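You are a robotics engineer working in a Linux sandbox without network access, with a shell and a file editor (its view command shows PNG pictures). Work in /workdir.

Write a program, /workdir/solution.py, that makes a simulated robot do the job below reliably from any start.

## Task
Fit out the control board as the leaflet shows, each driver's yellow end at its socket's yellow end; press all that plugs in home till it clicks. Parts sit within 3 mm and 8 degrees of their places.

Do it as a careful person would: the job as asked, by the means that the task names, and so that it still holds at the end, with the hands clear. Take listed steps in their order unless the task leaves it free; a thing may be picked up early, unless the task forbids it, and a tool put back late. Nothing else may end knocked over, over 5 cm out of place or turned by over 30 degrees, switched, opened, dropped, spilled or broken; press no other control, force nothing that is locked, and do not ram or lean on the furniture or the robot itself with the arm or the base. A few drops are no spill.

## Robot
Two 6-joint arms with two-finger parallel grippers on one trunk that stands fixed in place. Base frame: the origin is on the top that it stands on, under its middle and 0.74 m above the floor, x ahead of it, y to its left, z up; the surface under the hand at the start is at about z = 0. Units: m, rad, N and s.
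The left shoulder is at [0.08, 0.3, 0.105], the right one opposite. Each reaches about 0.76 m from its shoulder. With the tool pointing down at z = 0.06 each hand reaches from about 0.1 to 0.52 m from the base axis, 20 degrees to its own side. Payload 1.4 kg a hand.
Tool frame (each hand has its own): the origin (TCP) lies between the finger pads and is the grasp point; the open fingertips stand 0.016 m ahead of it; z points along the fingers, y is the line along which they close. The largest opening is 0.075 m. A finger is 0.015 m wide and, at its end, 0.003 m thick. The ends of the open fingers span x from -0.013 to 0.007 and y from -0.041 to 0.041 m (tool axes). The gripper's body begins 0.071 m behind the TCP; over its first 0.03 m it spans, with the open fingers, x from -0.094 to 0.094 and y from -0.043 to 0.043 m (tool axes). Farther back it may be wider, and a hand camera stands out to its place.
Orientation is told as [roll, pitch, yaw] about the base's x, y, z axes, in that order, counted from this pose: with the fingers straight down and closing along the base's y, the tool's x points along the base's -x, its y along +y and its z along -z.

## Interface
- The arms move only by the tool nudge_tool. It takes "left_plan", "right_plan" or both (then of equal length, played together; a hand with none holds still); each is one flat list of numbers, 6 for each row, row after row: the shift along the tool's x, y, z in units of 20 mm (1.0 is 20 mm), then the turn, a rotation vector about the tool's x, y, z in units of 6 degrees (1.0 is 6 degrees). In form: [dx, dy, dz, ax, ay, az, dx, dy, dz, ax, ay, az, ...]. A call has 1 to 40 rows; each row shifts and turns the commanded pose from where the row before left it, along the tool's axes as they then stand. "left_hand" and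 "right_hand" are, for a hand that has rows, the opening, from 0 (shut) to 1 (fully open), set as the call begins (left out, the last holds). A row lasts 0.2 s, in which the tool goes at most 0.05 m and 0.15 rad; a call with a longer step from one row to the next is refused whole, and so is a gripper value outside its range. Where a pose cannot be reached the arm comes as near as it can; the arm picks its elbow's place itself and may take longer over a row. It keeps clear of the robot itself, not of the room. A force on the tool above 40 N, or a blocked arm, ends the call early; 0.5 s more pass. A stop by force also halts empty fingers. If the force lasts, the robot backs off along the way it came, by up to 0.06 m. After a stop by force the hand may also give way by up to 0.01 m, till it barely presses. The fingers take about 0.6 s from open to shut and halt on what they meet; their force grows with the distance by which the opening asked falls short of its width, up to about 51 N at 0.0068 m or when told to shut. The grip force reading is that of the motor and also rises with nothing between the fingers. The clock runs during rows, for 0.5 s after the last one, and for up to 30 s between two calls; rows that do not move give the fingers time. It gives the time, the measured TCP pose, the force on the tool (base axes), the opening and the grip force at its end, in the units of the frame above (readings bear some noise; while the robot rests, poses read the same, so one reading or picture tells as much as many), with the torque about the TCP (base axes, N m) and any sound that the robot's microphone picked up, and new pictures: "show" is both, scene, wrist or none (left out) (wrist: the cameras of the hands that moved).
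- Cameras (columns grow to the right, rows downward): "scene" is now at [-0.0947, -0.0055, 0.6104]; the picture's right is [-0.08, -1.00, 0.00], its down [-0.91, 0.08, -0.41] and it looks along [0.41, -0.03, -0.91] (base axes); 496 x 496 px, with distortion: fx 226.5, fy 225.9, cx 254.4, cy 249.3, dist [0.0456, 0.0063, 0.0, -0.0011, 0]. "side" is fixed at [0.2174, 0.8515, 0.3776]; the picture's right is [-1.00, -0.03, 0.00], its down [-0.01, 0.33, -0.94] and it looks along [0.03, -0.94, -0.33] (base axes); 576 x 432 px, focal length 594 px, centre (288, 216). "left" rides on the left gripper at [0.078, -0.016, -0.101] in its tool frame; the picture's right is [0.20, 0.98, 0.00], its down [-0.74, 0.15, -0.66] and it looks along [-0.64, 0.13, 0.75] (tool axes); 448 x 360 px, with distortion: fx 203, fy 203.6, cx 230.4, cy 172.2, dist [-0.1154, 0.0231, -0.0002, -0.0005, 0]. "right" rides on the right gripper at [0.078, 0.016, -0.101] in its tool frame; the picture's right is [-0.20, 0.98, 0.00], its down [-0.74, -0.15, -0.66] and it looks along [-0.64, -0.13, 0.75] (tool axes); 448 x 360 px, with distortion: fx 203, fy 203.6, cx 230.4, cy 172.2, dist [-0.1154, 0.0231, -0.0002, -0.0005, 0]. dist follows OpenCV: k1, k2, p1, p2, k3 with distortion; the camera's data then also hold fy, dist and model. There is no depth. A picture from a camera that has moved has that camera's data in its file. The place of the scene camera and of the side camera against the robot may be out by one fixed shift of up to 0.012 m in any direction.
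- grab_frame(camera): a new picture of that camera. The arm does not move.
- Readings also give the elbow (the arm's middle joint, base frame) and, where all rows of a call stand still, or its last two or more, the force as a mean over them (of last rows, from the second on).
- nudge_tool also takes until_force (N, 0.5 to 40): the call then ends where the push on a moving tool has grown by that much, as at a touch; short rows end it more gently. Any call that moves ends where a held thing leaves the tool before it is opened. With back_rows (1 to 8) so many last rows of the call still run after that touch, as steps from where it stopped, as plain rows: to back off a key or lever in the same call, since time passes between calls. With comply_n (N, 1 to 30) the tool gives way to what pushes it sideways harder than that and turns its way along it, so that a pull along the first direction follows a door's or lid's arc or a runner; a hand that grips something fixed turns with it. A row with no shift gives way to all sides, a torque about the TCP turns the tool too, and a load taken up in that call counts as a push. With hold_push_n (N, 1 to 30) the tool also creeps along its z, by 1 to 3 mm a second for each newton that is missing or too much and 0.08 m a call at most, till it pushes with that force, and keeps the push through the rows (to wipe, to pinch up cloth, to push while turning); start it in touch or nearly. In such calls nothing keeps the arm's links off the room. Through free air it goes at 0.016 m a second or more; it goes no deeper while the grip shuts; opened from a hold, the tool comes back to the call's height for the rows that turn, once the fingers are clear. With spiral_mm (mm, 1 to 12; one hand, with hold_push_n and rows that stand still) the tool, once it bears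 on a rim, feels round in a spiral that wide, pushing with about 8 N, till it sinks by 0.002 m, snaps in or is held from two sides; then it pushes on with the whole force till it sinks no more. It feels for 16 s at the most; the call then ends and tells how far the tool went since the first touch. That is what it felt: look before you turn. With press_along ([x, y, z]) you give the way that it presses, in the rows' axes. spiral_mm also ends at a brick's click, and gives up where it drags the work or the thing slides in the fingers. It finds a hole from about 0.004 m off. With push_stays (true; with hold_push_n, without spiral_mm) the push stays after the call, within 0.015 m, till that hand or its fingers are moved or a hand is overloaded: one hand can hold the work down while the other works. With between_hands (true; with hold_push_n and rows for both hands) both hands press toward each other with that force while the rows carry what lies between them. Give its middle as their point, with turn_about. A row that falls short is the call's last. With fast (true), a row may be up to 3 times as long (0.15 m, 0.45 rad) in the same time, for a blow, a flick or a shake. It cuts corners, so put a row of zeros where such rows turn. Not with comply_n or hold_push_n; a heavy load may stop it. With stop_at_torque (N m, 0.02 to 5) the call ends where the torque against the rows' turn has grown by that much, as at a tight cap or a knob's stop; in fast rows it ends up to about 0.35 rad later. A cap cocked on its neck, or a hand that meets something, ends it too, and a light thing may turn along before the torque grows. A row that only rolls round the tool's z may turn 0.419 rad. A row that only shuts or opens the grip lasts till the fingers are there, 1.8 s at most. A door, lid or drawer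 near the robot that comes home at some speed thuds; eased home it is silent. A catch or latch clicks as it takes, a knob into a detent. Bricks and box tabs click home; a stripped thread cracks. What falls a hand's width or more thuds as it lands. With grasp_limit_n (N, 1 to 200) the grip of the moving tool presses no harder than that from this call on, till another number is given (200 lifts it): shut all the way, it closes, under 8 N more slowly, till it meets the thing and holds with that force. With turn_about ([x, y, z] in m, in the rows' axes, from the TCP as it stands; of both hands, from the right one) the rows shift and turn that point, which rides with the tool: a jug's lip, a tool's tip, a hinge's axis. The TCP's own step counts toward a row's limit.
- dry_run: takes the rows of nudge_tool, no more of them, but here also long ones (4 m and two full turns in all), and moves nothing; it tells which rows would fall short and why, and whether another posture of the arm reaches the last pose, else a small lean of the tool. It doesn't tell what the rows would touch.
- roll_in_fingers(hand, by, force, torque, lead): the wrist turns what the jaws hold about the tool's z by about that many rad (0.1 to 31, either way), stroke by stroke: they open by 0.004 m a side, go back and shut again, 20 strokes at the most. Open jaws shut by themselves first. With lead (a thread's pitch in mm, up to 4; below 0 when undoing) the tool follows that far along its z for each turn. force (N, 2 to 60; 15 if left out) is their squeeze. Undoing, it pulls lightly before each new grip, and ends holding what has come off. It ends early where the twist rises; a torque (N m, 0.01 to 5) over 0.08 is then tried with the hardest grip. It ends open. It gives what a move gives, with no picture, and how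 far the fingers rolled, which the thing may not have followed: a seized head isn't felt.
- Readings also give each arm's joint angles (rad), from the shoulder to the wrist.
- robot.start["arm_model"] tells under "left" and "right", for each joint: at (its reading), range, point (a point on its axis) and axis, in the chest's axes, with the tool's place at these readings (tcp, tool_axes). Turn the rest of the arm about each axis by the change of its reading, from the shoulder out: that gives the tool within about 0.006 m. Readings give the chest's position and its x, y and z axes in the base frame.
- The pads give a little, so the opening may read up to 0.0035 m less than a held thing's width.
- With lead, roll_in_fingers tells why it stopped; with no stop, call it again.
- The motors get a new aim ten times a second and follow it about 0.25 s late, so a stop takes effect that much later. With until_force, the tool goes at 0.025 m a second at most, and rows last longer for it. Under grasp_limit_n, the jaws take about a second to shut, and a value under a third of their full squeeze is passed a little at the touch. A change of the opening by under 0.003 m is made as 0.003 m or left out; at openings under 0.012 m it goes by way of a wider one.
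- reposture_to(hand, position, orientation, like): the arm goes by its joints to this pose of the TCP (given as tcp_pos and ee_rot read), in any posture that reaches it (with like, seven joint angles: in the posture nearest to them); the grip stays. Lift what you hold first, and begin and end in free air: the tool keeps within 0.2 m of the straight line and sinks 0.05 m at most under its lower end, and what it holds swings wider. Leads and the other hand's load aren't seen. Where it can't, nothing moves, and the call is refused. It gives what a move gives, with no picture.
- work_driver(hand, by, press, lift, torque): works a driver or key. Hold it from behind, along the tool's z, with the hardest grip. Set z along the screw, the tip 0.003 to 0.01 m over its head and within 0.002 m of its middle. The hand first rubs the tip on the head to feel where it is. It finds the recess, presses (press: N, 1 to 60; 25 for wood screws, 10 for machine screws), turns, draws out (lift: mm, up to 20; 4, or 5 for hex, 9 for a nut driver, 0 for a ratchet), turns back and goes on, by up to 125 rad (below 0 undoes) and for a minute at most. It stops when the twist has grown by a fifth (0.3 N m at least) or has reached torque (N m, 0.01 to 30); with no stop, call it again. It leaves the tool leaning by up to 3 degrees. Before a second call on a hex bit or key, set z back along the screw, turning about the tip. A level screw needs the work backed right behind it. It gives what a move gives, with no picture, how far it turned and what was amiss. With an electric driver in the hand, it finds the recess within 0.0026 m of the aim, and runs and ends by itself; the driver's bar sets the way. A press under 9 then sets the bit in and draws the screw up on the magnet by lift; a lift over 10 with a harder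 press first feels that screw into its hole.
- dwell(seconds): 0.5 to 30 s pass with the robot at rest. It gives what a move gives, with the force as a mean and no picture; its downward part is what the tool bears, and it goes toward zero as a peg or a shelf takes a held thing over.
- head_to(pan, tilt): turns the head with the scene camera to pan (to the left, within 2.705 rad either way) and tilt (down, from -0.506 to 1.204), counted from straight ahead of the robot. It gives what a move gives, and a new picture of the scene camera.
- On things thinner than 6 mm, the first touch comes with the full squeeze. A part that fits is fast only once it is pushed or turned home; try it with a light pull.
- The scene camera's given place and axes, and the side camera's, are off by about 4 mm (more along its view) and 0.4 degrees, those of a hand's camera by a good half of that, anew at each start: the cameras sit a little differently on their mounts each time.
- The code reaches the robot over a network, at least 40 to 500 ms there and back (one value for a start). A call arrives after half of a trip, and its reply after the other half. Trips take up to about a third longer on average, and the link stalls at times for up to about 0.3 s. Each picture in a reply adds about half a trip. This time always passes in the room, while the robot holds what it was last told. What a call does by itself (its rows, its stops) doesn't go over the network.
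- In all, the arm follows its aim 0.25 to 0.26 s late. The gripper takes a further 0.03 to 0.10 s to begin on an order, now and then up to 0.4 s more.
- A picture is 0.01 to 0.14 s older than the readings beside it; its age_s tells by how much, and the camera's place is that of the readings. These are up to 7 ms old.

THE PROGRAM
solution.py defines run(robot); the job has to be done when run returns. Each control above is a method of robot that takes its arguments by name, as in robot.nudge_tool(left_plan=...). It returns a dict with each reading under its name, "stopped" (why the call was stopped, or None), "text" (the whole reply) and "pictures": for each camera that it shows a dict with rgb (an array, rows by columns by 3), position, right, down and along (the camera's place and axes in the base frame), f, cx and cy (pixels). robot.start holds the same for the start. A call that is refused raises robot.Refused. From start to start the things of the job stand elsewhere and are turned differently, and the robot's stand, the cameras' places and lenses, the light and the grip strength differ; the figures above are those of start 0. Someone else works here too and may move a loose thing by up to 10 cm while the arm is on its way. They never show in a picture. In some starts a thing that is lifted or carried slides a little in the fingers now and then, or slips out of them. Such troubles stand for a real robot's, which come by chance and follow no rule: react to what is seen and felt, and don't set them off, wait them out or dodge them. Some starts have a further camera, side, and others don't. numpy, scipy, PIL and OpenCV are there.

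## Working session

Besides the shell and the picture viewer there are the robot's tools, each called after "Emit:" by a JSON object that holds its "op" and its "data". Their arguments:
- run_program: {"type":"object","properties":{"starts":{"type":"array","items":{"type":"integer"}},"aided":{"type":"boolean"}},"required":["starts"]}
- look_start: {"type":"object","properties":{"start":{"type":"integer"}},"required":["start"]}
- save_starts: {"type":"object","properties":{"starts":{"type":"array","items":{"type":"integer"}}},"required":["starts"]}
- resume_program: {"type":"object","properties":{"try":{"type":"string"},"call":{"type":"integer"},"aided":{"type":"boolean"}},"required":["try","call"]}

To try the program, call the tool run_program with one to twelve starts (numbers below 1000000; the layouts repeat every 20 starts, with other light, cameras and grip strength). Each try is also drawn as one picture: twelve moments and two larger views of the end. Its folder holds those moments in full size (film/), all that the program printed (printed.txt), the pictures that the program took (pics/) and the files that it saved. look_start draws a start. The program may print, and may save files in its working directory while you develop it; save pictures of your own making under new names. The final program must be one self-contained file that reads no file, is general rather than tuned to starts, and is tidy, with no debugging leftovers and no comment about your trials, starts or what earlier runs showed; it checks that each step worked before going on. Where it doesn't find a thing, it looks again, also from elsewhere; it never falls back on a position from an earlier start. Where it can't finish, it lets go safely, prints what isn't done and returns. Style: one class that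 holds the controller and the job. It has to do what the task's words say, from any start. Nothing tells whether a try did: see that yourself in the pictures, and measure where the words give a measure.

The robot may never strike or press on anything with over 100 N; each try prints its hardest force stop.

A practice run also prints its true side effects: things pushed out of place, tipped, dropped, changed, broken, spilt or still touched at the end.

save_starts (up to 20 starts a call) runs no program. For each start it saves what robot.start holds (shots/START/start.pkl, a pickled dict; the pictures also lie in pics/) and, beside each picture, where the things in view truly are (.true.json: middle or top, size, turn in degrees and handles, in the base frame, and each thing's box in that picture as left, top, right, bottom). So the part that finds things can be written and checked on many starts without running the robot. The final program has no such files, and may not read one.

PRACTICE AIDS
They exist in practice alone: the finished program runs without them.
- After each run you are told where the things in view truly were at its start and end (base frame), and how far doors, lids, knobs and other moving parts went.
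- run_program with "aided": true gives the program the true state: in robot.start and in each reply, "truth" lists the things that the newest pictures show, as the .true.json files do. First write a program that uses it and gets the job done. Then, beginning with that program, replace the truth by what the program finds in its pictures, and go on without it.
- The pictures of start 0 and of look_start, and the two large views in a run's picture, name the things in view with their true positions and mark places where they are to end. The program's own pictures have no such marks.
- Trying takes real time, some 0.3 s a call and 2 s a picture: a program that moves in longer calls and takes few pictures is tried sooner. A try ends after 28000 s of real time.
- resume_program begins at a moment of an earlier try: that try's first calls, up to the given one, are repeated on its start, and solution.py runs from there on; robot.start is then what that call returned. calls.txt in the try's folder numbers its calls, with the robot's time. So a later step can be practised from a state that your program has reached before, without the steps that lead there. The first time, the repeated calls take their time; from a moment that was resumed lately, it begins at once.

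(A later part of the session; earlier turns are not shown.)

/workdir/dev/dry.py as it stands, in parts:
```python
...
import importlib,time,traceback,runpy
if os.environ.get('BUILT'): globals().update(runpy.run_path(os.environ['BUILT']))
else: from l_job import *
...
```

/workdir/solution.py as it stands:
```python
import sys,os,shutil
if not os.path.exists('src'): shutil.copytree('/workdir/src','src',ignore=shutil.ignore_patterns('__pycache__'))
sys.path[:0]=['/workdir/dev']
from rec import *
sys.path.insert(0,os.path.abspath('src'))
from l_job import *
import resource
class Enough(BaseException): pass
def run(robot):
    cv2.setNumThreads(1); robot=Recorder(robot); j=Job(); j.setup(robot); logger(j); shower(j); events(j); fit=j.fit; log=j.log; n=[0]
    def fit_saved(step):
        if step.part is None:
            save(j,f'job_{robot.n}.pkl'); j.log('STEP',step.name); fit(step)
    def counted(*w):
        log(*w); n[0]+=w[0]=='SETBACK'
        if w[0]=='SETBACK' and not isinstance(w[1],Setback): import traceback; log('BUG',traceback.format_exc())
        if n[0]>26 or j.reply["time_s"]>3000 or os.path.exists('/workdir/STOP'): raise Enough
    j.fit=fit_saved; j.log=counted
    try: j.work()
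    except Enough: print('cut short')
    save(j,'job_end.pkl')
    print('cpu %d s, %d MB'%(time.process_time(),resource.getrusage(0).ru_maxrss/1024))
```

```bash
cd /workdir/dev; (V=1 BUILT=/workdir/built.py timeout 150 python3 -X faulthandler -c "
import faulthandler,sys; faulthandler.dump_traceback_later(140)
sys.argv=['dry.py','17']; import runpy; runpy.run_path('dry.py',run_name='__main__')" 2>&1 | tail -20 | cut -c1-200 ) & (V=1 timeout 150 python3 dry.py 6 2>&1 | grep -a "PLAN\|SETBACK\|undone" | cut -c1-160 | tail -30); wait
```

```text
PLAN Z1 driver 1.5483761742175846 ['right'] [1.55]
PLAN Z2 driver 3.3933952187700225 ['left', 'right'] [0.36 1.76]
PLAN Z2 driver 3.379594092415367 ['left', 'right'] [0.35 1.76]
PLAN Z2 driver 1.7607461241550624 ['right'] [1.76]
PLAN extruder driver 3.220003493033119 ['left', 'right'] [0.56 1.54]
PLAN extruder driver 3.176139761238246 ['left', 'right'] [0.52 1.54]
PLAN extruder driver 1.5444557876742957 ['right'] [1.54]
PLAN 10 A fuse 5.3140113481900535 ['left', 'right'] [1.93 1.29]
PLAN 10 A fuse 4.383482358007135 ['left', 'right'] [1.   1.29]
PLAN 10 A fuse 1.2896314879344781 ['right'] [1.29]
PLAN 15 A fuse 5.261622321709286 ['right', 'left'] [1.93 1.24]
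PLAN 15 A fuse 4.331722197413149 ['right', 'left'] [1.   1.24]
PLAN 15 A fuse 1.237864125540704 ['left'] [1.24]
PLAN 30 A fuse 5.813562163273243 ['right', 'left'] [2.48 1.24]
PLAN 30 A fuse 4.337343807752662 ['right', 'left'] [1.   1.24]
PLAN 30 A fuse 1.2434905453271587 ['left'] [1.24]
PLAN relay 1.842939225070945 ['left', 'right'] [0.24 0.61]
PLAN relay 1.774400305616579 ['left', 'right'] [0.17 0.61]
PLAN relay 0.6054813325759918 ['right'] [0.61]
PLAN radio card 0.5753869501080661 ['left'] [0.58]
PLAN radio card 0.5753831807618909 ['left'] [0.58]
PLAN memory stick 4.9600300607072665 ['right', 'left', 'right'] [0.64 0.2  1.95]
PLAN memory stick 4.995752081892418 ['right', 'left', 'right'] [0.64 0.2  1.98]
PLAN memory stick 3.2622674354682912 ['left', 'right'] [0.2  2.02]
PLAN memory stick 2.029352451660189 ['right'] [2.03]
PLAN fan bridge 3.7782077049223264 ['left', 'right', 'left'] [0.97 0.34 0.47]
PLAN fan bridge 3.1178666388143377 ['left', 'right', 'left'] [0.31 0.34 0.47]
PLAN fan bridge 1.8064649864706053 ['right', 'left'] [0.34 0.47]
PLAN fan bridge 0.48696301146837806 ['left'] [0.49]
6 undone [] sim 779 cpu 100 |X LR LR R |Y LR LR R |Z1 LR LR R |Z2 LR LR R |extr LR LR R |10 LR LR R |15 RL RL L |30 RL RL L |rela LR LR R |radi L L |memo RLR RL
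```

```bash
cd /workdir/dev; sed -i "s/globals().update(runpy.run_path(os.environ\['BUILT'\]))/globals().update({k:v for k,v in runpy.run_path(os.environ['BUILT']).items() if k[:2]!='__'})/" dry.py; (BUILT=/workdir/built.py timeout 400 python3 dry.py 6 & BUILT=/workdir/built.py timeout 400 python3 dry.py 3; wait); sed -n '1,22p' ../built.py; grep -n "^class \|^# ---\|^    # ---" ../built.py
```

```text
6 undone [] sim 779 cpu 98 |X |Y |Z1 |Z2 |extr |10 |15 |30 |rela |radi |memo |fan
3 undone [] sim 836 cpu 104 |X |Y |Z1 |Z2 |extr |10 |15 |30 |rela |radi |memo |fan
"""Fits out the control board with two arms.

Everything is found by matching drawn models against the pictures. One Kalman filter holds the places of all
things and the errors of both arms. A part that lies the wrong way for its socket is passed from hand to hand
till one hand can plug it in. Models are written in mm; all else is in m, rad and N.
"""
from contextlib import suppress

import cv2
import numpy as np

F32 = np.float32
MM = 1e-3
X_AXIS, Y_AXIS, Z_AXIS = np.eye(3)
SKEW = -np.cross(np.eye(3)[:, None], np.eye(3)).reshape(3, 9)
DOWN = np.diag([-1.0, 1.0, -1.0])


class Record:
    """Named values."""

    def __init__(self, **values):
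19:class Record:
26:# ---------------------------------------------------------------- poses
118:# ---------------------------------------------------------------- arms
207:# ---------------------------------------------------------------- shapes
314:# ---------------------------------------------------------------- the robot's own shape
358:# ---------------------------------------------------------------- the things of the job
502:# ---------------------------------------------------------------- drawing
598:# ---------------------------------------------------------------- fitting a shape to a picture
787:# ---------------------------------------------------------------- finding a shape by its colours
925:# ---------------------------------------------------------------- the controller and the job
945:class Setback(Exception):
1076:class Job:
1098:    # ------------------------------------------------------------ the filter
1199:    # ------------------------------------------------------------ pictures
1283:    # ------------------------------------------------------------ moving
1481:    # ------------------------------------------------------------ looking round
1591:    # ------------------------------------------------------------ finding the parts
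1798:    # ------------------------------------------------------------ choosing how to hold a part
1922:    # ------------------------------------------------------------ taking and passing a part
2150:    # ------------------------------------------------------------ pressing
2208:    # ------------------------------------------------------------ plugging a part in
2415:    # ------------------------------------------------------------ the job
```

```bash
cd /workdir; python3 - <<'EOF'
import cv2,numpy as np,glob,os
ims=[]
for s in range(20):
    f=glob.glob(f'shots/{s}/pics/*scene.png')
    im=cv2.imread(f[0]); ims.append(cv2.resize(im[0:250,80:420],None,fx=1.1,fy=1.1))
cv2.imwrite('v/a.png',np.vstack([np.hstack(ims[k:k+4]) for k in range(0,20,4)]))
EOF
```

```text
(no output)
```

View /workdir/v/a.png

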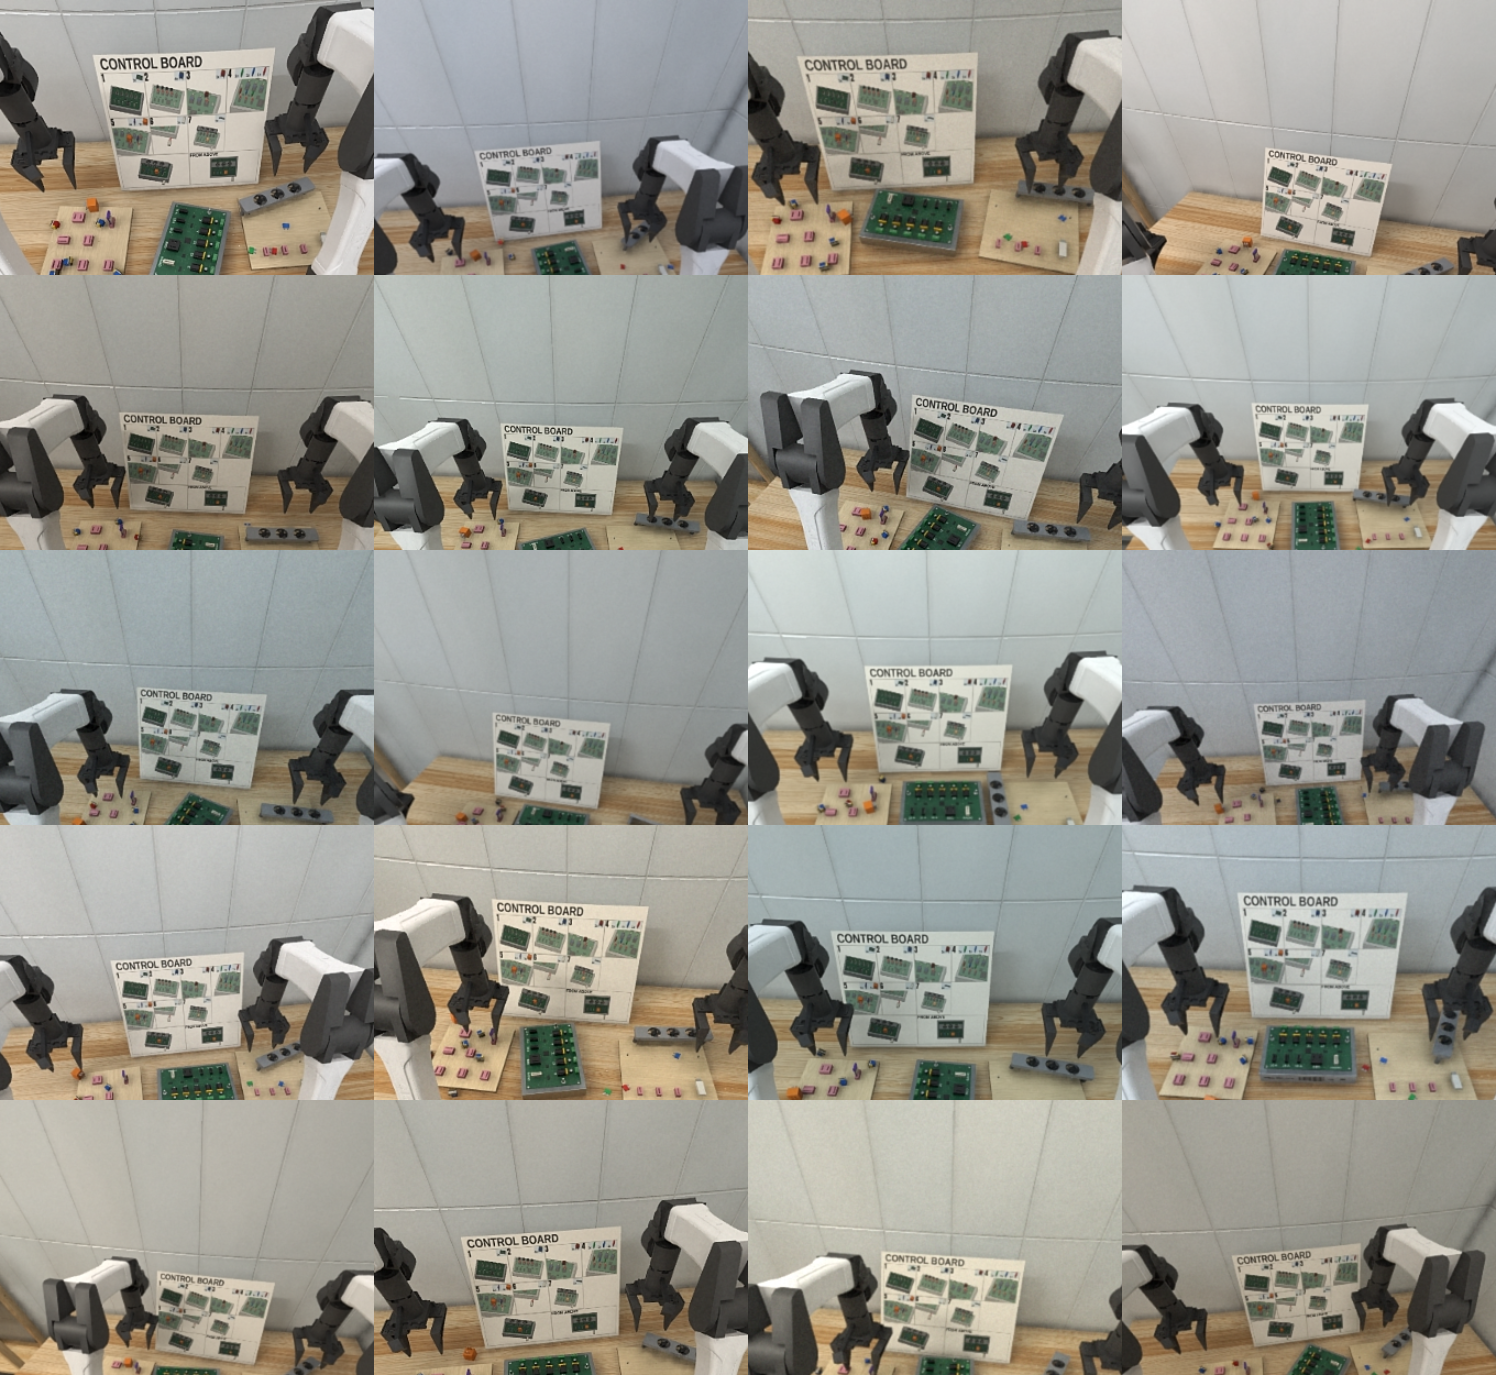

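```bash
cd /workdir; wc -l built.py solution.py; sed -n 1,140p built.py
```

```text
  2512 built.py
    22 solution.py
  2534 total
"""Fits out the control board with two arms.

Everything is found by matching drawn models against the pictures. One Kalman filter holds the places of all
things and the errors of both arms. A part that lies the wrong way for its socket is passed from hand to hand
till one hand can plug it in. Models are written in mm; all else is in m, rad and N.
"""
from contextlib import suppress

import cv2
import numpy as np

F32 = np.float32
MM = 1e-3
X_AXIS, Y_AXIS, Z_AXIS = np.eye(3)
SKEW = -np.cross(np.eye(3)[:, None], np.eye(3)).reshape(3, 9)
DOWN = np.diag([-1.0, 1.0, -1.0])


class Record:
    """Named values."""

    def __init__(self, **values):
        vars(self).update(values)


# ---------------------------------------------------------------- poses

def norm(v):
    return np.linalg.norm(v, axis=-1)


def unit(v):
    return np.asarray(v, float) / norm(v)[..., None]


def rot(v):
    """Rotation matrices of rotation vectors."""
    v = np.asarray(v, float)
    angle = norm(v)[..., None, None] + 1e-12
    cross = (v @ SKEW).reshape(v.shape + (3,))
    return np.eye(3) + np.sin(angle) / angle * cross + (1 - np.cos(angle)) / angle ** 2 * (cross @ cross)


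def spin(axis, angle):
    return rot(np.multiply.outer(angle, axis))


def turn_of(R):
    """Rotation vectors of rotation matrices."""
    vectors = [cv2.Rodrigues(r)[0] for r in np.reshape(R, (-1, 3, 3))]
    return np.reshape(vectors, R.shape[:-1])


def facing(d):
    """A rotation whose z axis is d."""
    d = unit(d)
    x = unit(np.cross(np.where(abs(d[..., 1:2]) < 0.9, Y_AXIS, X_AXIS), d))
    return np.stack([x, np.cross(d, x), d], -1)


def pose(R=np.eye(3), p=(0, 0, 0)):
    M = np.zeros(np.broadcast_shapes(np.shape(R)[:-2], np.shape(p)[:-1]) + (4, 4))
    M[..., :3, :3], M[..., :3, 3], M[..., 3, 3] = R, p, 1
    return M


def shifted(M, d):
    return pose(M[..., :3, :3], M[..., :3, 3] + d)


def inv(M):
    R = np.swapaxes(M[..., :3, :3], -1, -2)
    return pose(R, -(R @ M[..., :3, 3:])[..., 0])


def carry(M, points):
    """Points (or one point) of a frame, or of each of many frames, in the outer frame."""
    points = np.asarray(points)
    origin = M[..., :3, 3] if points.ndim == 1 else M[..., None, :3, 3]
    return points @ np.swapaxes(M[..., :3, :3], -1, -2) + origin


def twist(d, pivot):
    """The motion that turns by d[3:] about the pivot and shifts by d[:3]."""
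    R = rot(d[..., 3:])
    return pose(R, d[..., :3] + pivot - R @ pivot)


def gap(A, B, pivot):
    """The twist about the pivot that takes B to A."""
    D = A @ inv(B)
    return np.concatenate([carry(D, pivot) - pivot, turn_of(D[..., :3, :3])], -1)


def straight(A, B, step=0.03, turn=0.12):
    """Poses on the straight way from A to B."""
    d = gap(B, A, A[:3, 3])
    rows = max(1, int(np.ceil(max(norm(d[:3]) / step, norm(d[3:]) / turn))))
    return twist(np.linspace(0, 1, rows + 1)[:, None] * d, A[:3, 3]) @ A


def scatter(shift, turn, R=np.eye(3)):
    """Covariance of a twist with these deviations along the axes of R."""
    axes = np.kron(np.eye(2), R)
    return axes @ np.diag(np.r_[np.broadcast_to(shift, 3), np.broadcast_to(turn, 3)] ** 2) @ axes.T


def cheapest_way(cost):
    """The cheapest chain of at most six steps from node 0 to node 1, or None."""
    total, ways = cost[0].copy(), [[0, k] for k in range(len(cost))]
    for _ in range(5):
        longer = total[:, None] + cost
        ways = [ways[j] + [k] if longer[j, k] < total[k] else ways[k] for k, j in enumerate(longer.argmin(0))]
        total = np.minimum(total, longer.min(0))
    return ways[1] if np.isfinite(total[1]) else None


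# ---------------------------------------------------------------- arms

HANDS = ('left', 'right')
OTHER = {'left': 'right', 'right': 'left'}
SIDE = {'left': 1, 'right': -1}
SHOULDER, UPPER_ARM, FOREARM, WRIST = 0.02, 0.264, 0.25224, 0.074
TOOL = np.array([0.044, 0, 0.1663])
JOINT_AXES = np.array([Z_AXIS, Y_AXIS, Y_AXIS, Y_AXIS, X_AXIS, Z_AXIS])
LINKS = np.array([SHOULDER * X_AXIS, UPPER_ARM * Z_AXIS, FOREARM * Z_AXIS, WRIST * Z_AXIS, 0 * Z_AXIS, TOOL])
LINK_MASSES = np.array([0, 1.3, 0.9, 0.45, 0.35, 0.7])
JOINT_LOW = np.array([-2.5, -1.5359, 0.42, -1.2957, -1.45, -2.0595])
JOINT_HIGH = np.array([2.5, 2.0595, 2.8141, 1.7760, 1.45, 2.0595])
JOINT_STIFFNESS = np.array([80, 80, 80, 10, 10, 10])
FULL_OPENING = 0.075


def arm_base(hand):
    return np.array([0.06, 0.3 * SIDE[hand], 0.105])


def link_frames(hand, q):
    """The frames at the six joints, each turned with its link, and last that of the tool."""
    turns, M, frames = pose(rot(q[..., None] * JOINT_AXES)), pose(p=arm_base(hand)), []
```

```bash
cd /workdir; cat dev/build.py; wc -l src/*
```

```text
"""Joins /workdir/src into one file, without the logging."""
import ast,glob,re,sys
def debugging(n):
    if isinstance(n,ast.Expr) and isinstance(n.value,ast.Call) and ast.unparse(n.value.func) in ('self.log','self.shown'): return True
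    if isinstance(n,ast.Assign) and ast.unparse(n.targets[0]) in ('fit.words','ideas[0].ideas'): return True
    if isinstance(n,ast.FunctionDef) and n.name in ('log','shown'): return True
    return isinstance(n,ast.If) and not n.orelse and all(map(debugging,n.body))
head,body=[],[]
for path in sorted(glob.glob('/workdir/src/[a-l]_*.py')):
    text=open(path).read(); lines=text.split('\n'); tree=ast.parse(text); drop=set()
    for n in ast.walk(tree):
        if debugging(n) or isinstance(n,ast.ImportFrom) and n.names[0].name=='*': drop|=set(range(n.lineno-1,n.end_lineno))
    job=next((n for n in tree.body if isinstance(n,ast.ClassDef) and n.name=='Job'),None)
    cut=job.lineno-1 if job else len(lines)
    head.append('\n'.join(l for k,l in enumerate(lines[:cut]) if k not in drop).strip('\n'))
    if job: body.append('\n'.join(l for k,l in enumerate(lines) if k>=cut+bool(body) and k not in drop).strip('\n'))
out='\n\n\n'.join(h for h in head if h)+'\n\n\n'+'\n\n'.join(body)+'\n\n\ndef run(robot):\n    cv2.setNumThreads(1)\n    Job(robot).work()\n'
out=out.replace('def setup(self, robot):','def __init__(self, robot):')
out=re.sub(r'\n{3,}(    def )',r'\n\n\1',out)
open(sys.argv[1] if len(sys.argv)>1 else '/workdir/built.py','w').write(out)
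tree=ast.parse(out); print(len(out.split('\n')),'lines;',sum(len(l)>120 for l in out.split('\n')),'over 120')
names=[n.id for n in ast.walk(tree) if isinstance(n,ast.Name) and isinstance(n.ctx,ast.Load)]
attrs=[n.attr for n in ast.walk(tree) if isinstance(n,ast.Attribute) and isinstance(n.ctx,ast.Load)]
for n in tree.body:
    own=[n.name] if isinstance(n,(ast.FunctionDef,ast.ClassDef)) else [t.id for t in ast.walk(n) if isinstance(t,ast.Name) and isinstance(t.ctx,ast.Store)]
    for o in own:
        if o not in names and o!='run': print('unused global',o)
for f in ast.walk(tree):
    if isinstance(f,ast.FunctionDef):
        if f.name not in names+attrs+['run','__init__']: print('unused function',f.name)
        used={n.id for n in ast.walk(f) if isinstance(n,ast.Name) and isinstance(n.ctx,ast.Load)}
        for o in {n.id for n in ast.walk(f) if isinstance(n,ast.Name) and isinstance(n.ctx,ast.Store)}|{a.arg for a in f.args.args}:
            if o not in used and o not in ('_','self'): print('unused local',f.name,o)
    if isinstance(f,ast.Call) and ast.unparse(f.func) in ('Record','solid'):
        for k in f.keywords:
            if k.arg and k.arg not in attrs: print('unused field',k.arg,f.lineno)
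for n in ast.walk(tree):
    if isinstance(n,ast.Attribute) and isinstance(n.ctx,ast.Store) and n.attr not in attrs: print('unused attr',n.attr,n.lineno)
      0 src/__pycache__
    204 src/a_geometry.py
    108 src/b_shapes.py
    189 src/c_models.py
    424 src/d_vision.py
    238 src/e_filter.py
    214 src/f_motion.py
    116 src/g_survey.py
    234 src/h_parts.py
    188 src/i_grasps.py
    253 src/j_handle.py
    289 src/k_plug.py
    103 src/l_job.py
   2560 totalwc: src/__pycache__: Is a directory
```

```bash
cd /workdir; sed -n 140,520p built.py
```

```text
    turns, M, frames = pose(rot(q[..., None] * JOINT_AXES)), pose(p=arm_base(hand)), []
    for k, link in enumerate(pose(p=LINKS)):
        frames.append(M @ turns[..., k, :, :])
        M = frames[-1] @ link
    return np.stack(frames + [M], -3)


def tool_at(hand, q):
    return link_frames(hand, q)[..., -1, :, :]


def joints_for(hand, M):
    """Joint angles for tool poses, and the room left to the nearest limit (below 0: out of reach)."""
    R = M[..., :3, :3]
    wrist, z = M[..., :3, 3] - R @ TOOL - arm_base(hand), R[..., 2]
    swing = np.arctan2(wrist[..., 1], wrist[..., 0])
    c, s = np.cos(swing), np.sin(swing)
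    pitch = np.arctan2(-c * z[..., 0] - s * z[..., 1], -z[..., 2]) + np.pi
    yaw = np.arcsin(np.clip(s * z[..., 0] - c * z[..., 1], -1, 1))
    axis = np.stack([c * np.cos(pitch), s * np.cos(pitch), -np.sin(pitch)], -1)
    roll = -np.arctan2((axis * R[..., 1]).sum(-1), (axis * R[..., 0]).sum(-1))
    out = norm(wrist[..., :2]) - SHOULDER - WRIST * np.sin(pitch)
    up = wrist[..., 2] - WRIST * np.cos(pitch)
    stretch = (out ** 2 + up ** 2 - UPPER_ARM ** 2 - FOREARM ** 2) / (2 * UPPER_ARM * FOREARM)
    elbow = np.arccos(np.clip(stretch, -1, 1))
    lift = np.arctan2(out, up) - np.arctan2(FOREARM * np.sin(elbow), UPPER_ARM + FOREARM * np.cos(elbow))
    q = np.stack([swing, lift, elbow, pitch - lift - elbow, yaw, roll], -1)
    return q, joint_room(q) - np.maximum(stretch - 1, 0)


def gravity_torques(hand, q):
    frames = link_frames(hand, q)
    joints = frames[..., :6, :3, 3]
    centres = joints + (frames[..., :6, :3, :3] @ (LINKS / 2)[..., None])[..., 0]
    moment = np.cumsum((centres * LINK_MASSES[:, None])[..., ::-1, :], -2)[..., ::-1, :]
    lever = moment - joints * np.cumsum(LINK_MASSES[::-1])[::-1, None]
    axes = (frames[..., :6, :3, :3] @ JOINT_AXES[..., None])[..., 0]
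    return 9.81 * (axes[..., 1] * lever[..., 0] - axes[..., 0] * lever[..., 1])


def strain(hand, q, point, force):
    """How far the joints' aims must lie beyond a posture for a point to press with a force."""
    frames = link_frames(hand, q)[..., :6, :3, :]
    axes = (frames[..., :3] @ JOINT_AXES[..., None])[..., 0]
    return np.cross(axes, point[..., None, :] - frames[..., 3]) @ force / JOINT_STIFFNESS


def joint_room(q):
    return np.minimum(q - JOINT_LOW, JOINT_HIGH - q).min(-1)


def rows_for(path):
    """The plan of nudge_tool that leads along tool poses."""
    steps = inv(path[:-1]) @ path[1:]
    return np.c_[steps[:, :3, 3] / 0.02, turn_of(steps[:, :3, :3]) / np.radians(6)]


def tool_reading(reply, hand):
    roll, pitch, yaw = reply[hand + '_ee_rot']
    return pose(spin(Z_AXIS, yaw) @ spin(Y_AXIS, pitch) @ spin(X_AXIS, roll) @ DOWN, reply[hand + '_tcp_pos'])


def camera_reading(picture):
    u, _, vt = np.linalg.svd(np.array([picture['right'], picture['down'], picture['along']]).T)
    return pose(u @ vt, picture['position'])


# ---------------------------------------------------------------- shapes

PAINT = dict(
    unknown=(0, 0, 0), blue=(42, 80, 138), red=(150, 33, 27), yellow=(185, 140, 36), white=(190, 170, 148),
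    black=(46, 39, 32), gold=(135, 98, 40), steel=(168, 152, 134), orange=(200, 99, 36), purple=(80, 46, 104),
    green=(58, 141, 71), scarlet=(196, 56, 50), pcb=(45, 95, 60), case=(150, 150, 155), slot=(15, 15, 15),
    cream=(205, 195, 170), terminal=(65, 135, 80), pink=(195, 118, 122), grey=(130, 120, 110),
    ply=(225, 186, 140), paper=(218, 193, 166), wood=(205, 160, 115), ivory=(218, 196, 172), finger=(62, 58, 55),
    shield=(160, 130, 96), grain=(190, 134, 88))


def span(centre, size):
    return centre - size / 2, centre + size / 2


def piece(verts, normals, sides, paint):
    verts, normals = np.array(verts) * MM, unit(normals)
    return Record(verts=verts, normals=normals, offsets=(verts @ normals.T).max(0), sides=sides, paint=paint)


def wedge(low, high, paint='unknown'):
    """The body between two rectangles, each (z, x0, x1, y0, y1)."""
    k = np.subtract(high[1:], low[1:]) / (high[0] - low[0])
    normals = [[-1, 0, k[0]], [1, 0, -k[1]], [0, -1, k[2]], [0, 1, -k[3]], [0, 0, -1], [0, 0, 1]]
    return piece([[x, y, r[0]] for r in (low, high) for x in r[1:3] for y in r[3:]], normals, range(6), paint)


def block(x, y, z, paint='unknown'):
    return wedge((z[0], *x, *y), (z[1], *x, *y), paint)


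def bevelled(x, y, z, bevel, paint):
    corners = block(x, y, z).verts / MM
    inward = np.sign(corners.mean(0) - corners) * bevel
    normals = sorted((n for n in np.array([*np.ndindex(3, 3, 3)]) - 1 if 0 < n @ n < 3), key=norm)
    return piece(np.vstack([corners + inward * (1 - axis) for axis in np.eye(3)]), normals, range(18), paint)


def rod(x, y, radius, z, paint, faces=10):
    angles = np.arange(faces) * 2 * np.pi / faces
    corner = radius / np.sqrt(np.sinc(2 / faces))
    verts = [[x + corner * np.cos(a), y + corner * np.sin(a), h] for a in angles + np.pi / faces for h in z]
    normals = np.r_[np.c_[np.cos(angles), np.sin(angles), 0 * angles], [-Z_AXIS, Z_AXIS]]
    return piece(verts, normals, [6] * faces + [4, 5], paint)


def solid(pieces, bounds=None, blunt=0.1, **more):
    """A shape of convex pieces; bounds are six-sided pieces that stand for it in collision checks.

    Faces of one paint that look the same way share a key, as they share their shade. Key 0 is the background,
    key 1 what cannot be predicted. No fit of the shape is believed to better than blunt pixels.
    """
    keys = [('wood', -1), ('unknown', 0)]
    for p in pieces:
        own = [(p.paint, side * (p.paint != 'unknown')) for side in p.sides]
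        keys += [k for k in dict.fromkeys(own) if k not in keys]
        p.ids = np.array([keys.index(k) for k in own], np.uint8)
    verts = np.vstack([p.verts for p in pieces])
    middle = (verts.min(0) + verts.max(0)) / 2
    names = sorted({k[0] for k in keys[2:]})
    bounds = bounds or pieces
    shape = Record(
        pieces=pieces, keys=keys, verts=verts, middle=middle, radius=norm(verts - middle).max(), names=names,
        firsts=np.cumsum([0] + [len(p.verts) for p in pieces[:-1]]), blunt=blunt, stencils=None, grasps=None,
        colours=np.array([PAINT[k[0]] for k in keys], F32),
        named=np.array([[paint == name and side >= 0 for name in names] for paint, side in keys], F32),
        planes=np.array([np.c_[p.normals, -p.offsets] for p in bounds]), corners=np.array([p.verts for p in bounds]))
    if 'kind' in more:
        shape.skin = skin(shape.corners, shape.radius / 6)
        shape.top = Z_AXIS * verts[:, 2].max()
        shape.core = middle - Z_AXIS * verts[:, 2].min() / 2
    vars(shape).update(more)
    return shape


def walls_of(shape, X):
    """The bounds of a shape at a pose: their planes and their corners."""
    return shape.planes @ inv(X), carry(X, shape.corners)


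def joined(walls):
    return tuple(np.concatenate(part) for part in zip(*walls))


def clearance(walls, points, radii=0, beyond=0.03):
    """How far each set of balls stays off the walls, counted up to a distance."""
    planes, corners = walls
    flat = points.reshape(-1, 3)
    reach = beyond + np.max(radii)
    near = ((corners.min(1) < flat.max(0) + reach) & (corners.max(1) > flat.min(0) - reach)).all(1)
    coords, room = np.vstack([flat.T, np.ones(len(flat))]).astype(F32), np.full(len(flat), reach, F32)
    for sides in planes[near].astype(F32):
        np.minimum(room, (sides @ coords).max(0), out=room)
    return np.minimum((room.reshape(points.shape[:-1]) - radii).min(-1), beyond)


def skin(corners, step):
    """Points on the surface of six-sided pieces."""
    points = []
    for c in np.reshape(corners, (-1, 2, 2, 2, 3)):
        counts = [int(norm(np.diff(c, axis=k)).max() / step) + 2 for k in range(3)]
        w = [np.linspace([1, 0], [0, 1], n) for n in counts]
        inner = np.pad(np.ones(np.subtract(counts, 2), bool), 1)
        points.append(np.einsum('ai,bj,ck,ijkd->abcd', *w, c)[~inner])
    return np.vstack(points)


# ---------------------------------------------------------------- the robot's own shape

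# Cross-sections of a finger from its tip back: z, x from, x to, inner face, outer face.
FINGER = ((15.2, -3.4, 6.5, 0, 2.5), (13.7, -5.3, 6.9, 0, 2.8), (-7.5, -24.2, 6.8, 0.3, 6.4),
          (-22.3, -37.4, 7.1, 1.3, 11.1), (-47.3, -59.6, 7.1, 2.7, 21.8), (-57.3, -81, 6, 3.5, 27.1),
          (-64, -92, 7, 3.5, 28))
TIP = np.array([1.5, 0, 15.2]) * MM


def hand_shape(hand, inner, outer=None):
    """A hand with its fingers at an opening, or with the room they sweep between two openings."""
    inner, outer = inner / MM / 2, (outer or inner) / MM / 2
    pieces = []
    for side in (-1, 1):
        cuts = [(z, x0, x1, *sorted((side * (inner + y0), side * (outer + y1)))) for z, x0, x1, y0, y1 in FINGER]
        pieces += [wedge(low, high, 'finger' if low[0] > -50 else 'unknown') for high, low in zip(cuts, cuts[1:])]
    body = [block((-96, 9), span(0, 2 * max(48, outer + 30)), (-100, -60)), block((-76, -12), (-32, 32), (-170, -100))]
    camera = [block((64, 98), span(-16 * SIDE[hand], 30), (-121, -87)),
              block((-12, 70), span(-8 * SIDE[hand], 28), (-135, -105))]
    return solid(pieces + body + camera)


def hand_balls(hand, steps):
    """Points on a shut hand with their radii, and the side to which each moves as it opens."""
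    corners = hand_shape(hand, 0).corners
    groups = [([1], 0, -1), ([7], 0, 1), ([0], 0, -1), ([6], 0, 1), ([2, 3], 1, -1), ([8, 9], 1, 1),
              ([4], 2, -1), ([10], 2, 1), ([12, 13, 14, 15], 2, 0)]
    rows = [(*point, (0, 2 * MM, 5 * MM)[level], side)
            for which, level, side in groups for point in skin(corners[which], steps[level])]
    rows = np.unique(np.round(rows, 4), axis=0)
    return Record(points=rows[:, :3], radii=rows[:, 3], sides=rows[:, 4:] * Y_AXIS / 2)


ARM_SHAPES = [solid([block((-48, 48), (-48, 48), (-105, 45))]), solid([block((-45, 45), (-42, 42), (-45, 305))]),
              solid([block((-55, 45), (-38, 38), (-40, 285))]), solid([block((-75, 45), (-42, 42), (-35, 110))])]
ARM_BALLS = [(1, np.outer((0.15, 0.21, 0.264), Z_AXIS), 0.05), (2, np.outer((0.07, 0.13, 0.19, 0.25), Z_AXIS), 0.042),
             (3, np.array([(0, 0, 37), (0, 0, 74), (-22, 0, 72)]) * MM, 0.045)]
STAND = solid([block((-120, 65), (-50, 50), (0, 700)), block((-120, 55), (-300, 300), (0, 125))]
              + [block((15, 105), span(y, 220), (0, 20)) for y in (-305, 305)]
              + [block((10, 110), span(y, 100), (0, 100)) for y in (-300, 300)])
TABLE = solid([block((-300, 1200), (-1200, 1200), (-300, 0))])
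BACKDROP = solid([block((-9000, 9000), (-9000, 9000), (3000, 3100), 'wood')])


# ---------------------------------------------------------------- the things of the job

HALF_TURN = pose(np.diag([-1.0, -1.0, 1.0]))
EITHER_WAY = [np.eye(4), HALF_TURN]
DRIVER_SOCKETS, FUSE_HOLDERS = (-72, -36, 0, 36, 72), (-88, -56, -24)


def slot(x, y, width, length, top):
    return block(span(x, width), span(y, length), (top - 1, top + 0.02), 'slot')


def board_shape():
    """The control board: x runs toward the extruder socket, y toward the terminals."""
    body = [block((-125, 125), (-85, 85), (0, 34), 'case'), block((-112.3, 112.3), (-72.2, 72.2), (38.4, 40), 'pcb'),
            block(span(22, 30.3), span(-43, 30.3), (40, 51.1), 'black'),
            block(span(72, 9.3), span(-43, 28.3), (40, 49.1), 'cream')]
    details = [slot(72, -43, 2.7, 22.2, 49.1), block(span(90, 13.35), (-85.02, -84), span(18, 5.5), 'slot')]
    details += [block(span(5.5 * k - 20, 2.8), (-85.02, -84), span(16, 17.1), 'slot') for k in range(12)]
    marks = [(10, -33, 51), (34, -33, 51), (72, -39, 49), (90, -85, 18), (-20, -85, 16), (40, -85, 16)]
    bounds = [block((-82, 82), (46, 70), (40, 51.1))]
    for x in DRIVER_SOCKETS:
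        body += [block(span(x, 19.5), span(26, 27.4), (40, 49), 'black')]
        details += [slot(x - 6.35, 26, 2.9, 21.6, 49), slot(x + 6.35, 26, 2.9, 21.6, 49),
                    block(span(x, 19.54), span(38.2, 3.04), (40, 49.1), 'yellow'),
                    rod(x, 50, 3.55, (40, 49.2), 'black'), rod(x, 50, 3.55, (49.2, 49.5), 'white'),
                    block(span(x, 18), span(65.5, 9), (40, 51.1), 'terminal')]
        marks += [(x, 42, 49), (x, 12, 49), (x, 65, 51)]
    for x in FUSE_HOLDERS:
        body += [block(span(x, 9.3), span(-43, 23.3), (40, 50.1), 'black')]
        details += [slot(x, -43, 2.9, 16.8, 50.1)]
        marks += [(x, -38, 50)]
    for x, width, length in ((-80, 7.8, 5.8), (-50, 11.8, 5.8), (-2, 15.8, 15.8), (44, 9.9, 7.9), (82, 14, 6)):
        details += [block(span(x, width), span(-13 if x == -80 else -12, length), (40, 41.7), 'black')]
        marks += [(x, -12, 42)]
    for s in (-1, 1):
        details += [block(span(s * 105, 10), (-70, 70), (-2.9, 0))]
        details += [rod(s * 102, 26, 5.5, (40, 43.1), 'steel'), rod(s * 102, 26, 2.3, (40, 59.5), 'steel'),
                    slot(22 + s * 8, -43, 2.9, 16.7, 51.1),
                    rod(s * 106, -66, 2.9, (40, 41), 'steel'), rod(s * 106, 66, 2.9, (40, 41), 'steel')]
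        bounds += [block(span(s * 102, 6), span(26, 6), (40, 60))]
        marks += [(s * 102, 26, 43), (s * 112, -72, 40), (s * 112, 72, 40), (s * 125, -85, 34)]
    return solid(body + details, body + bounds, marks=np.array(marks) * MM)


def driver_shape(colour):
    """Like every part, it plugs in along -z by the length plug, till the plane z = 0 meets its seat.

    twins are the ways round in which a part fits, ups the directions that point up when it lies loose.
    """
    body = [block(span(0, 15.2), span(0, 20.3), (2.5, 4.1), 'white'),
            block(span(0, 14), (5.3, 10), (4.1, 10), 'yellow')]
    details = [block(span(0, 10.4), (-10, 4), (4.1, 7.1), colour)]
    details += [block(span(k * 2.925, 1.3), (-10, 4), (4.1, 16), colour) for k in range(-2, 3)]
    bounds = [block(span(0, 13), (-10, 4), (4.1, 16))]
    for x in (-6.35, 6.35):
        body += [block(span(x, 2.5), span(0, 20.3), (0, 2.5), 'black')]
        details += [block(span(x, 0.64), span((k - 3.5) * 2.54, 0.64), (-6, 0), 'gold') for k in range(8)]
        bounds += [block(span(x, 0.64), span(0, 18.4), (-6, 0))]
    return solid(body + details, body + bounds, kind='driver', colour=colour, twins=[np.eye(4)], plug=6 * MM,
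                 top=np.array([0, -1.5, 16]) * MM, ups=np.array([X_AXIS, -X_AXIS, Y_AXIS, -Y_AXIS, -Z_AXIS]))


def fuse_shape(colour):
    pieces = [block(span(0, 4), span(0, 18.5), (0, 10.5), colour), block(span(0, 5), span(0, 19), (10.5, 12.5), colour)]
    pieces += [block(span(0, 0.8), span(y, 5.2), (-7, 0), 'steel') for y in (-4.65, 4.65)]
    return solid(pieces, kind='fuse', colour=colour, twins=EITHER_WAY, plug=7 * MM, ups=np.array([X_AXIS, -X_AXIS]))


def relay_shape():
    pieces = [block(span(0, 28), span(0, 28), (0, 25), 'orange')]
    pieces += [block(span(x, 0.8), span(y, 6.3), (-9, 0), 'steel') for x in (-8, 8) for y in (-4.3, 4.3)]
    return solid(pieces, kind='relay', colour='orange', twins=EITHER_WAY, plug=9 * MM, ups=np.r_[np.eye(3), -np.eye(3)])


def radio_shape():
    pieces = [block(span(0, 1.6), span(0, 25), (0, 22), 'purple'), block(span(0, 6), span(0, 25), (22, 32), 'purple'),
              block(span(0, 1.6), span(0, 21), (-6, 0), 'purple')]
    shield = block(span(0, 3), span(0, 16), (4, 20), 'shield')
    return solid(pieces + [shield], pieces, kind='radio', colour='purple', twins=EITHER_WAY, plug=6 * MM,
                 ups=np.array([X_AXIS, -X_AXIS, Z_AXIS]))


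def stick_shape():
    body, plug = (span(0, 18), span(0, 9), (0, 40)), block(span(0, 12), span(0, 4.5), (-12, 0), 'steel')
    return solid([bevelled(*body[:2], (-1.5, 40.5), 0.9, 'ivory'), plug], [block(*body), plug], kind='stick',
                 colour='ivory', twins=EITHER_WAY, plug=12 * MM, ups=np.array([Y_AXIS, -Y_AXIS]))


def bridge_shape():
    deck = [block(span(0, 220), span(0, 46), (30, 40), 'grey')]
    details = [rod(x, 0, 19, (29.98, 40.02), 'black', 16) for x in (-52, 0, 52)]
    details += [rod(x, 0, 5.5, (0, 30), 'grey') for x in (-102, 102)]
    legs = [block(span(x, 11), span(0, 11), (0, 30)) for x in (-102, 102)]
    return solid(deck + details, deck + legs, kind='bridge', colour='grey', twins=EITHER_WAY, plug=16.4 * MM,
                 ups=np.array([Y_AXIS, -Y_AXIS, Z_AXIS, -Z_AXIS]))


def leaflet_steps():
    """What goes where on the control board, in the leaflet's order."""
    axis_driver = driver_shape('blue')
    rows = [(f'{name} driver', axis_driver, (x, 26, 49)) for name, x in zip(('X', 'Y', 'Z1', 'Z2'), DRIVER_SOCKETS)]
    rows += [('extruder driver', driver_shape('red'), (DRIVER_SOCKETS[-1], 26, 49))]
    rows += [(f'{amps} A fuse', fuse_shape(colour), (x, -43, 50.1))
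             for amps, colour, x in zip((10, 15, 30), ('scarlet', 'blue', 'green'), FUSE_HOLDERS)]
    rows += [('relay', relay_shape(), (22, -43, 51.1)), ('radio card', radio_shape(), (72, -43, 49.1)),
             ('memory stick', stick_shape(), (90, -85, 18)), ('fan bridge', bridge_shape(), (0, 26, 43.1))]
    return [Record(name=name, shape=shape, part=None, presses=0, shifts=0,
                   seat=pose(spin(X_AXIS, np.pi / 2 * (shape.kind == 'stick')), np.array(at) * MM))
            for name, shape, at in rows]


def holder(x, y, width, length, top, slots, long):
    return [block(span(x, width), span(y, length), (9, top), 'pink')] + [slot(x + s, y, 2.9, long, top) for s in slots]


def parts_board_shape(hand):
    """The board with foam holders on one hand's side, its y axis pointing away from the robot."""
    if hand == 'left':
        groups = [holder(x, y, 22.5, 29.3, 19, (-6.35, 6.35), 21.6)
                  for x, y in ((-65, -75), (0, -75), (65, -75), (0, 0))]
        groups += [holder(-40, 75, 30.5, 30.5, 20, (-8, 8), 16.7), holder(55, 60, 12, 29, 19, (0,), 22),
                   [block(span(-65, 29.3), span(0, 22.5), (9, 19), 'pink'), slot(-65, -6.35, 21.6, 2.9, 19),
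                    slot(-65, 6.35, 21.6, 2.9, 19)]]
    else:
        groups = [holder(x, -75, 12.5, 25.5, 20, (0,), 16.8) for x in (-80, -30, 20)]
        groups += [[block(span(x, 4), span(55, 4), (9, 12), 'black')] for x in (-102, 102)]
    plate = block(span(0, 210 if hand == 'left' else 250), (-120, 120), (0, 9), 'ply')
    marks = np.r_[[g[0].verts[4:].mean(0) for g in groups], plate.verts[4:]]
    rest = [block(span(80, 12), (-78, -48), (9, 15))] * (hand == 'right')
    return solid([plate] + sum(groups, rest), [plate] + rest + [g[0] for g in groups], marks=marks, blunt=0.25)


CARD_HOLDER = solid([block(span(0, 12), span(0, 29), (-10, 0), 'pink')])


def leaflet_shape():
    """The leaflet leans back from its foot, which runs along its y axis."""
    return solid([wedge((0, 0, 193, -210, 210), (267, 150, 195, -210, 210))])


LEAFLET_FOOT = solid([block((0, 30), (-212, 212), (0, 1), 'paper'), block((-20, 0), (-240, 240), (0, 1), 'wood'),
                      block((0, 30), (-245, -222), (0, 1), 'wood'), block((0, 30), (222, 245), (0, 1), 'wood')])


# ---------------------------------------------------------------- drawing

def lens_of(f, fy, cx, cy, dist, size):
    """A camera's optics, with the rays of its pixels at single and double density."""
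    lens = Record(K=np.array([[f, 0, cx], [0, fy, cy], [0, 0, 1]]), f=f, dist=np.array(dist, float), size=size, rays={})
    for fine in (1, 2):
        col, row = np.meshgrid(np.arange(size[0] * fine), np.arange(size[1] * fine))
        jitter = (np.stack([row, col], -1) * 0.381966 % 1 - 0.5) * (fine > 1)
        rays = rays_of(lens, (np.stack([col, row], -1) + 0.5 + jitter) / fine - 0.5).astype(F32)
        lens.rays[fine] = rays[..., 0].copy(), rays[..., 1].copy()
    (uy, ux), (vy, vx) = map(np.gradient, lens.rays[1])
    lens.stretch = np.stack([vy, -uy, -vx, ux], -1) / (ux * vy - uy * vx)[..., None]
    lens.widest = 1.05 * float(np.hypot(*lens.rays[1]).max())
    return lens


def rays_of(lens, px):
    px = np.asarray(px, float)
    flat = cv2.undistortPointsIter(px.reshape(-1, 1, 2), lens.K, lens.dist, None, None, (1, 12, 0))
```

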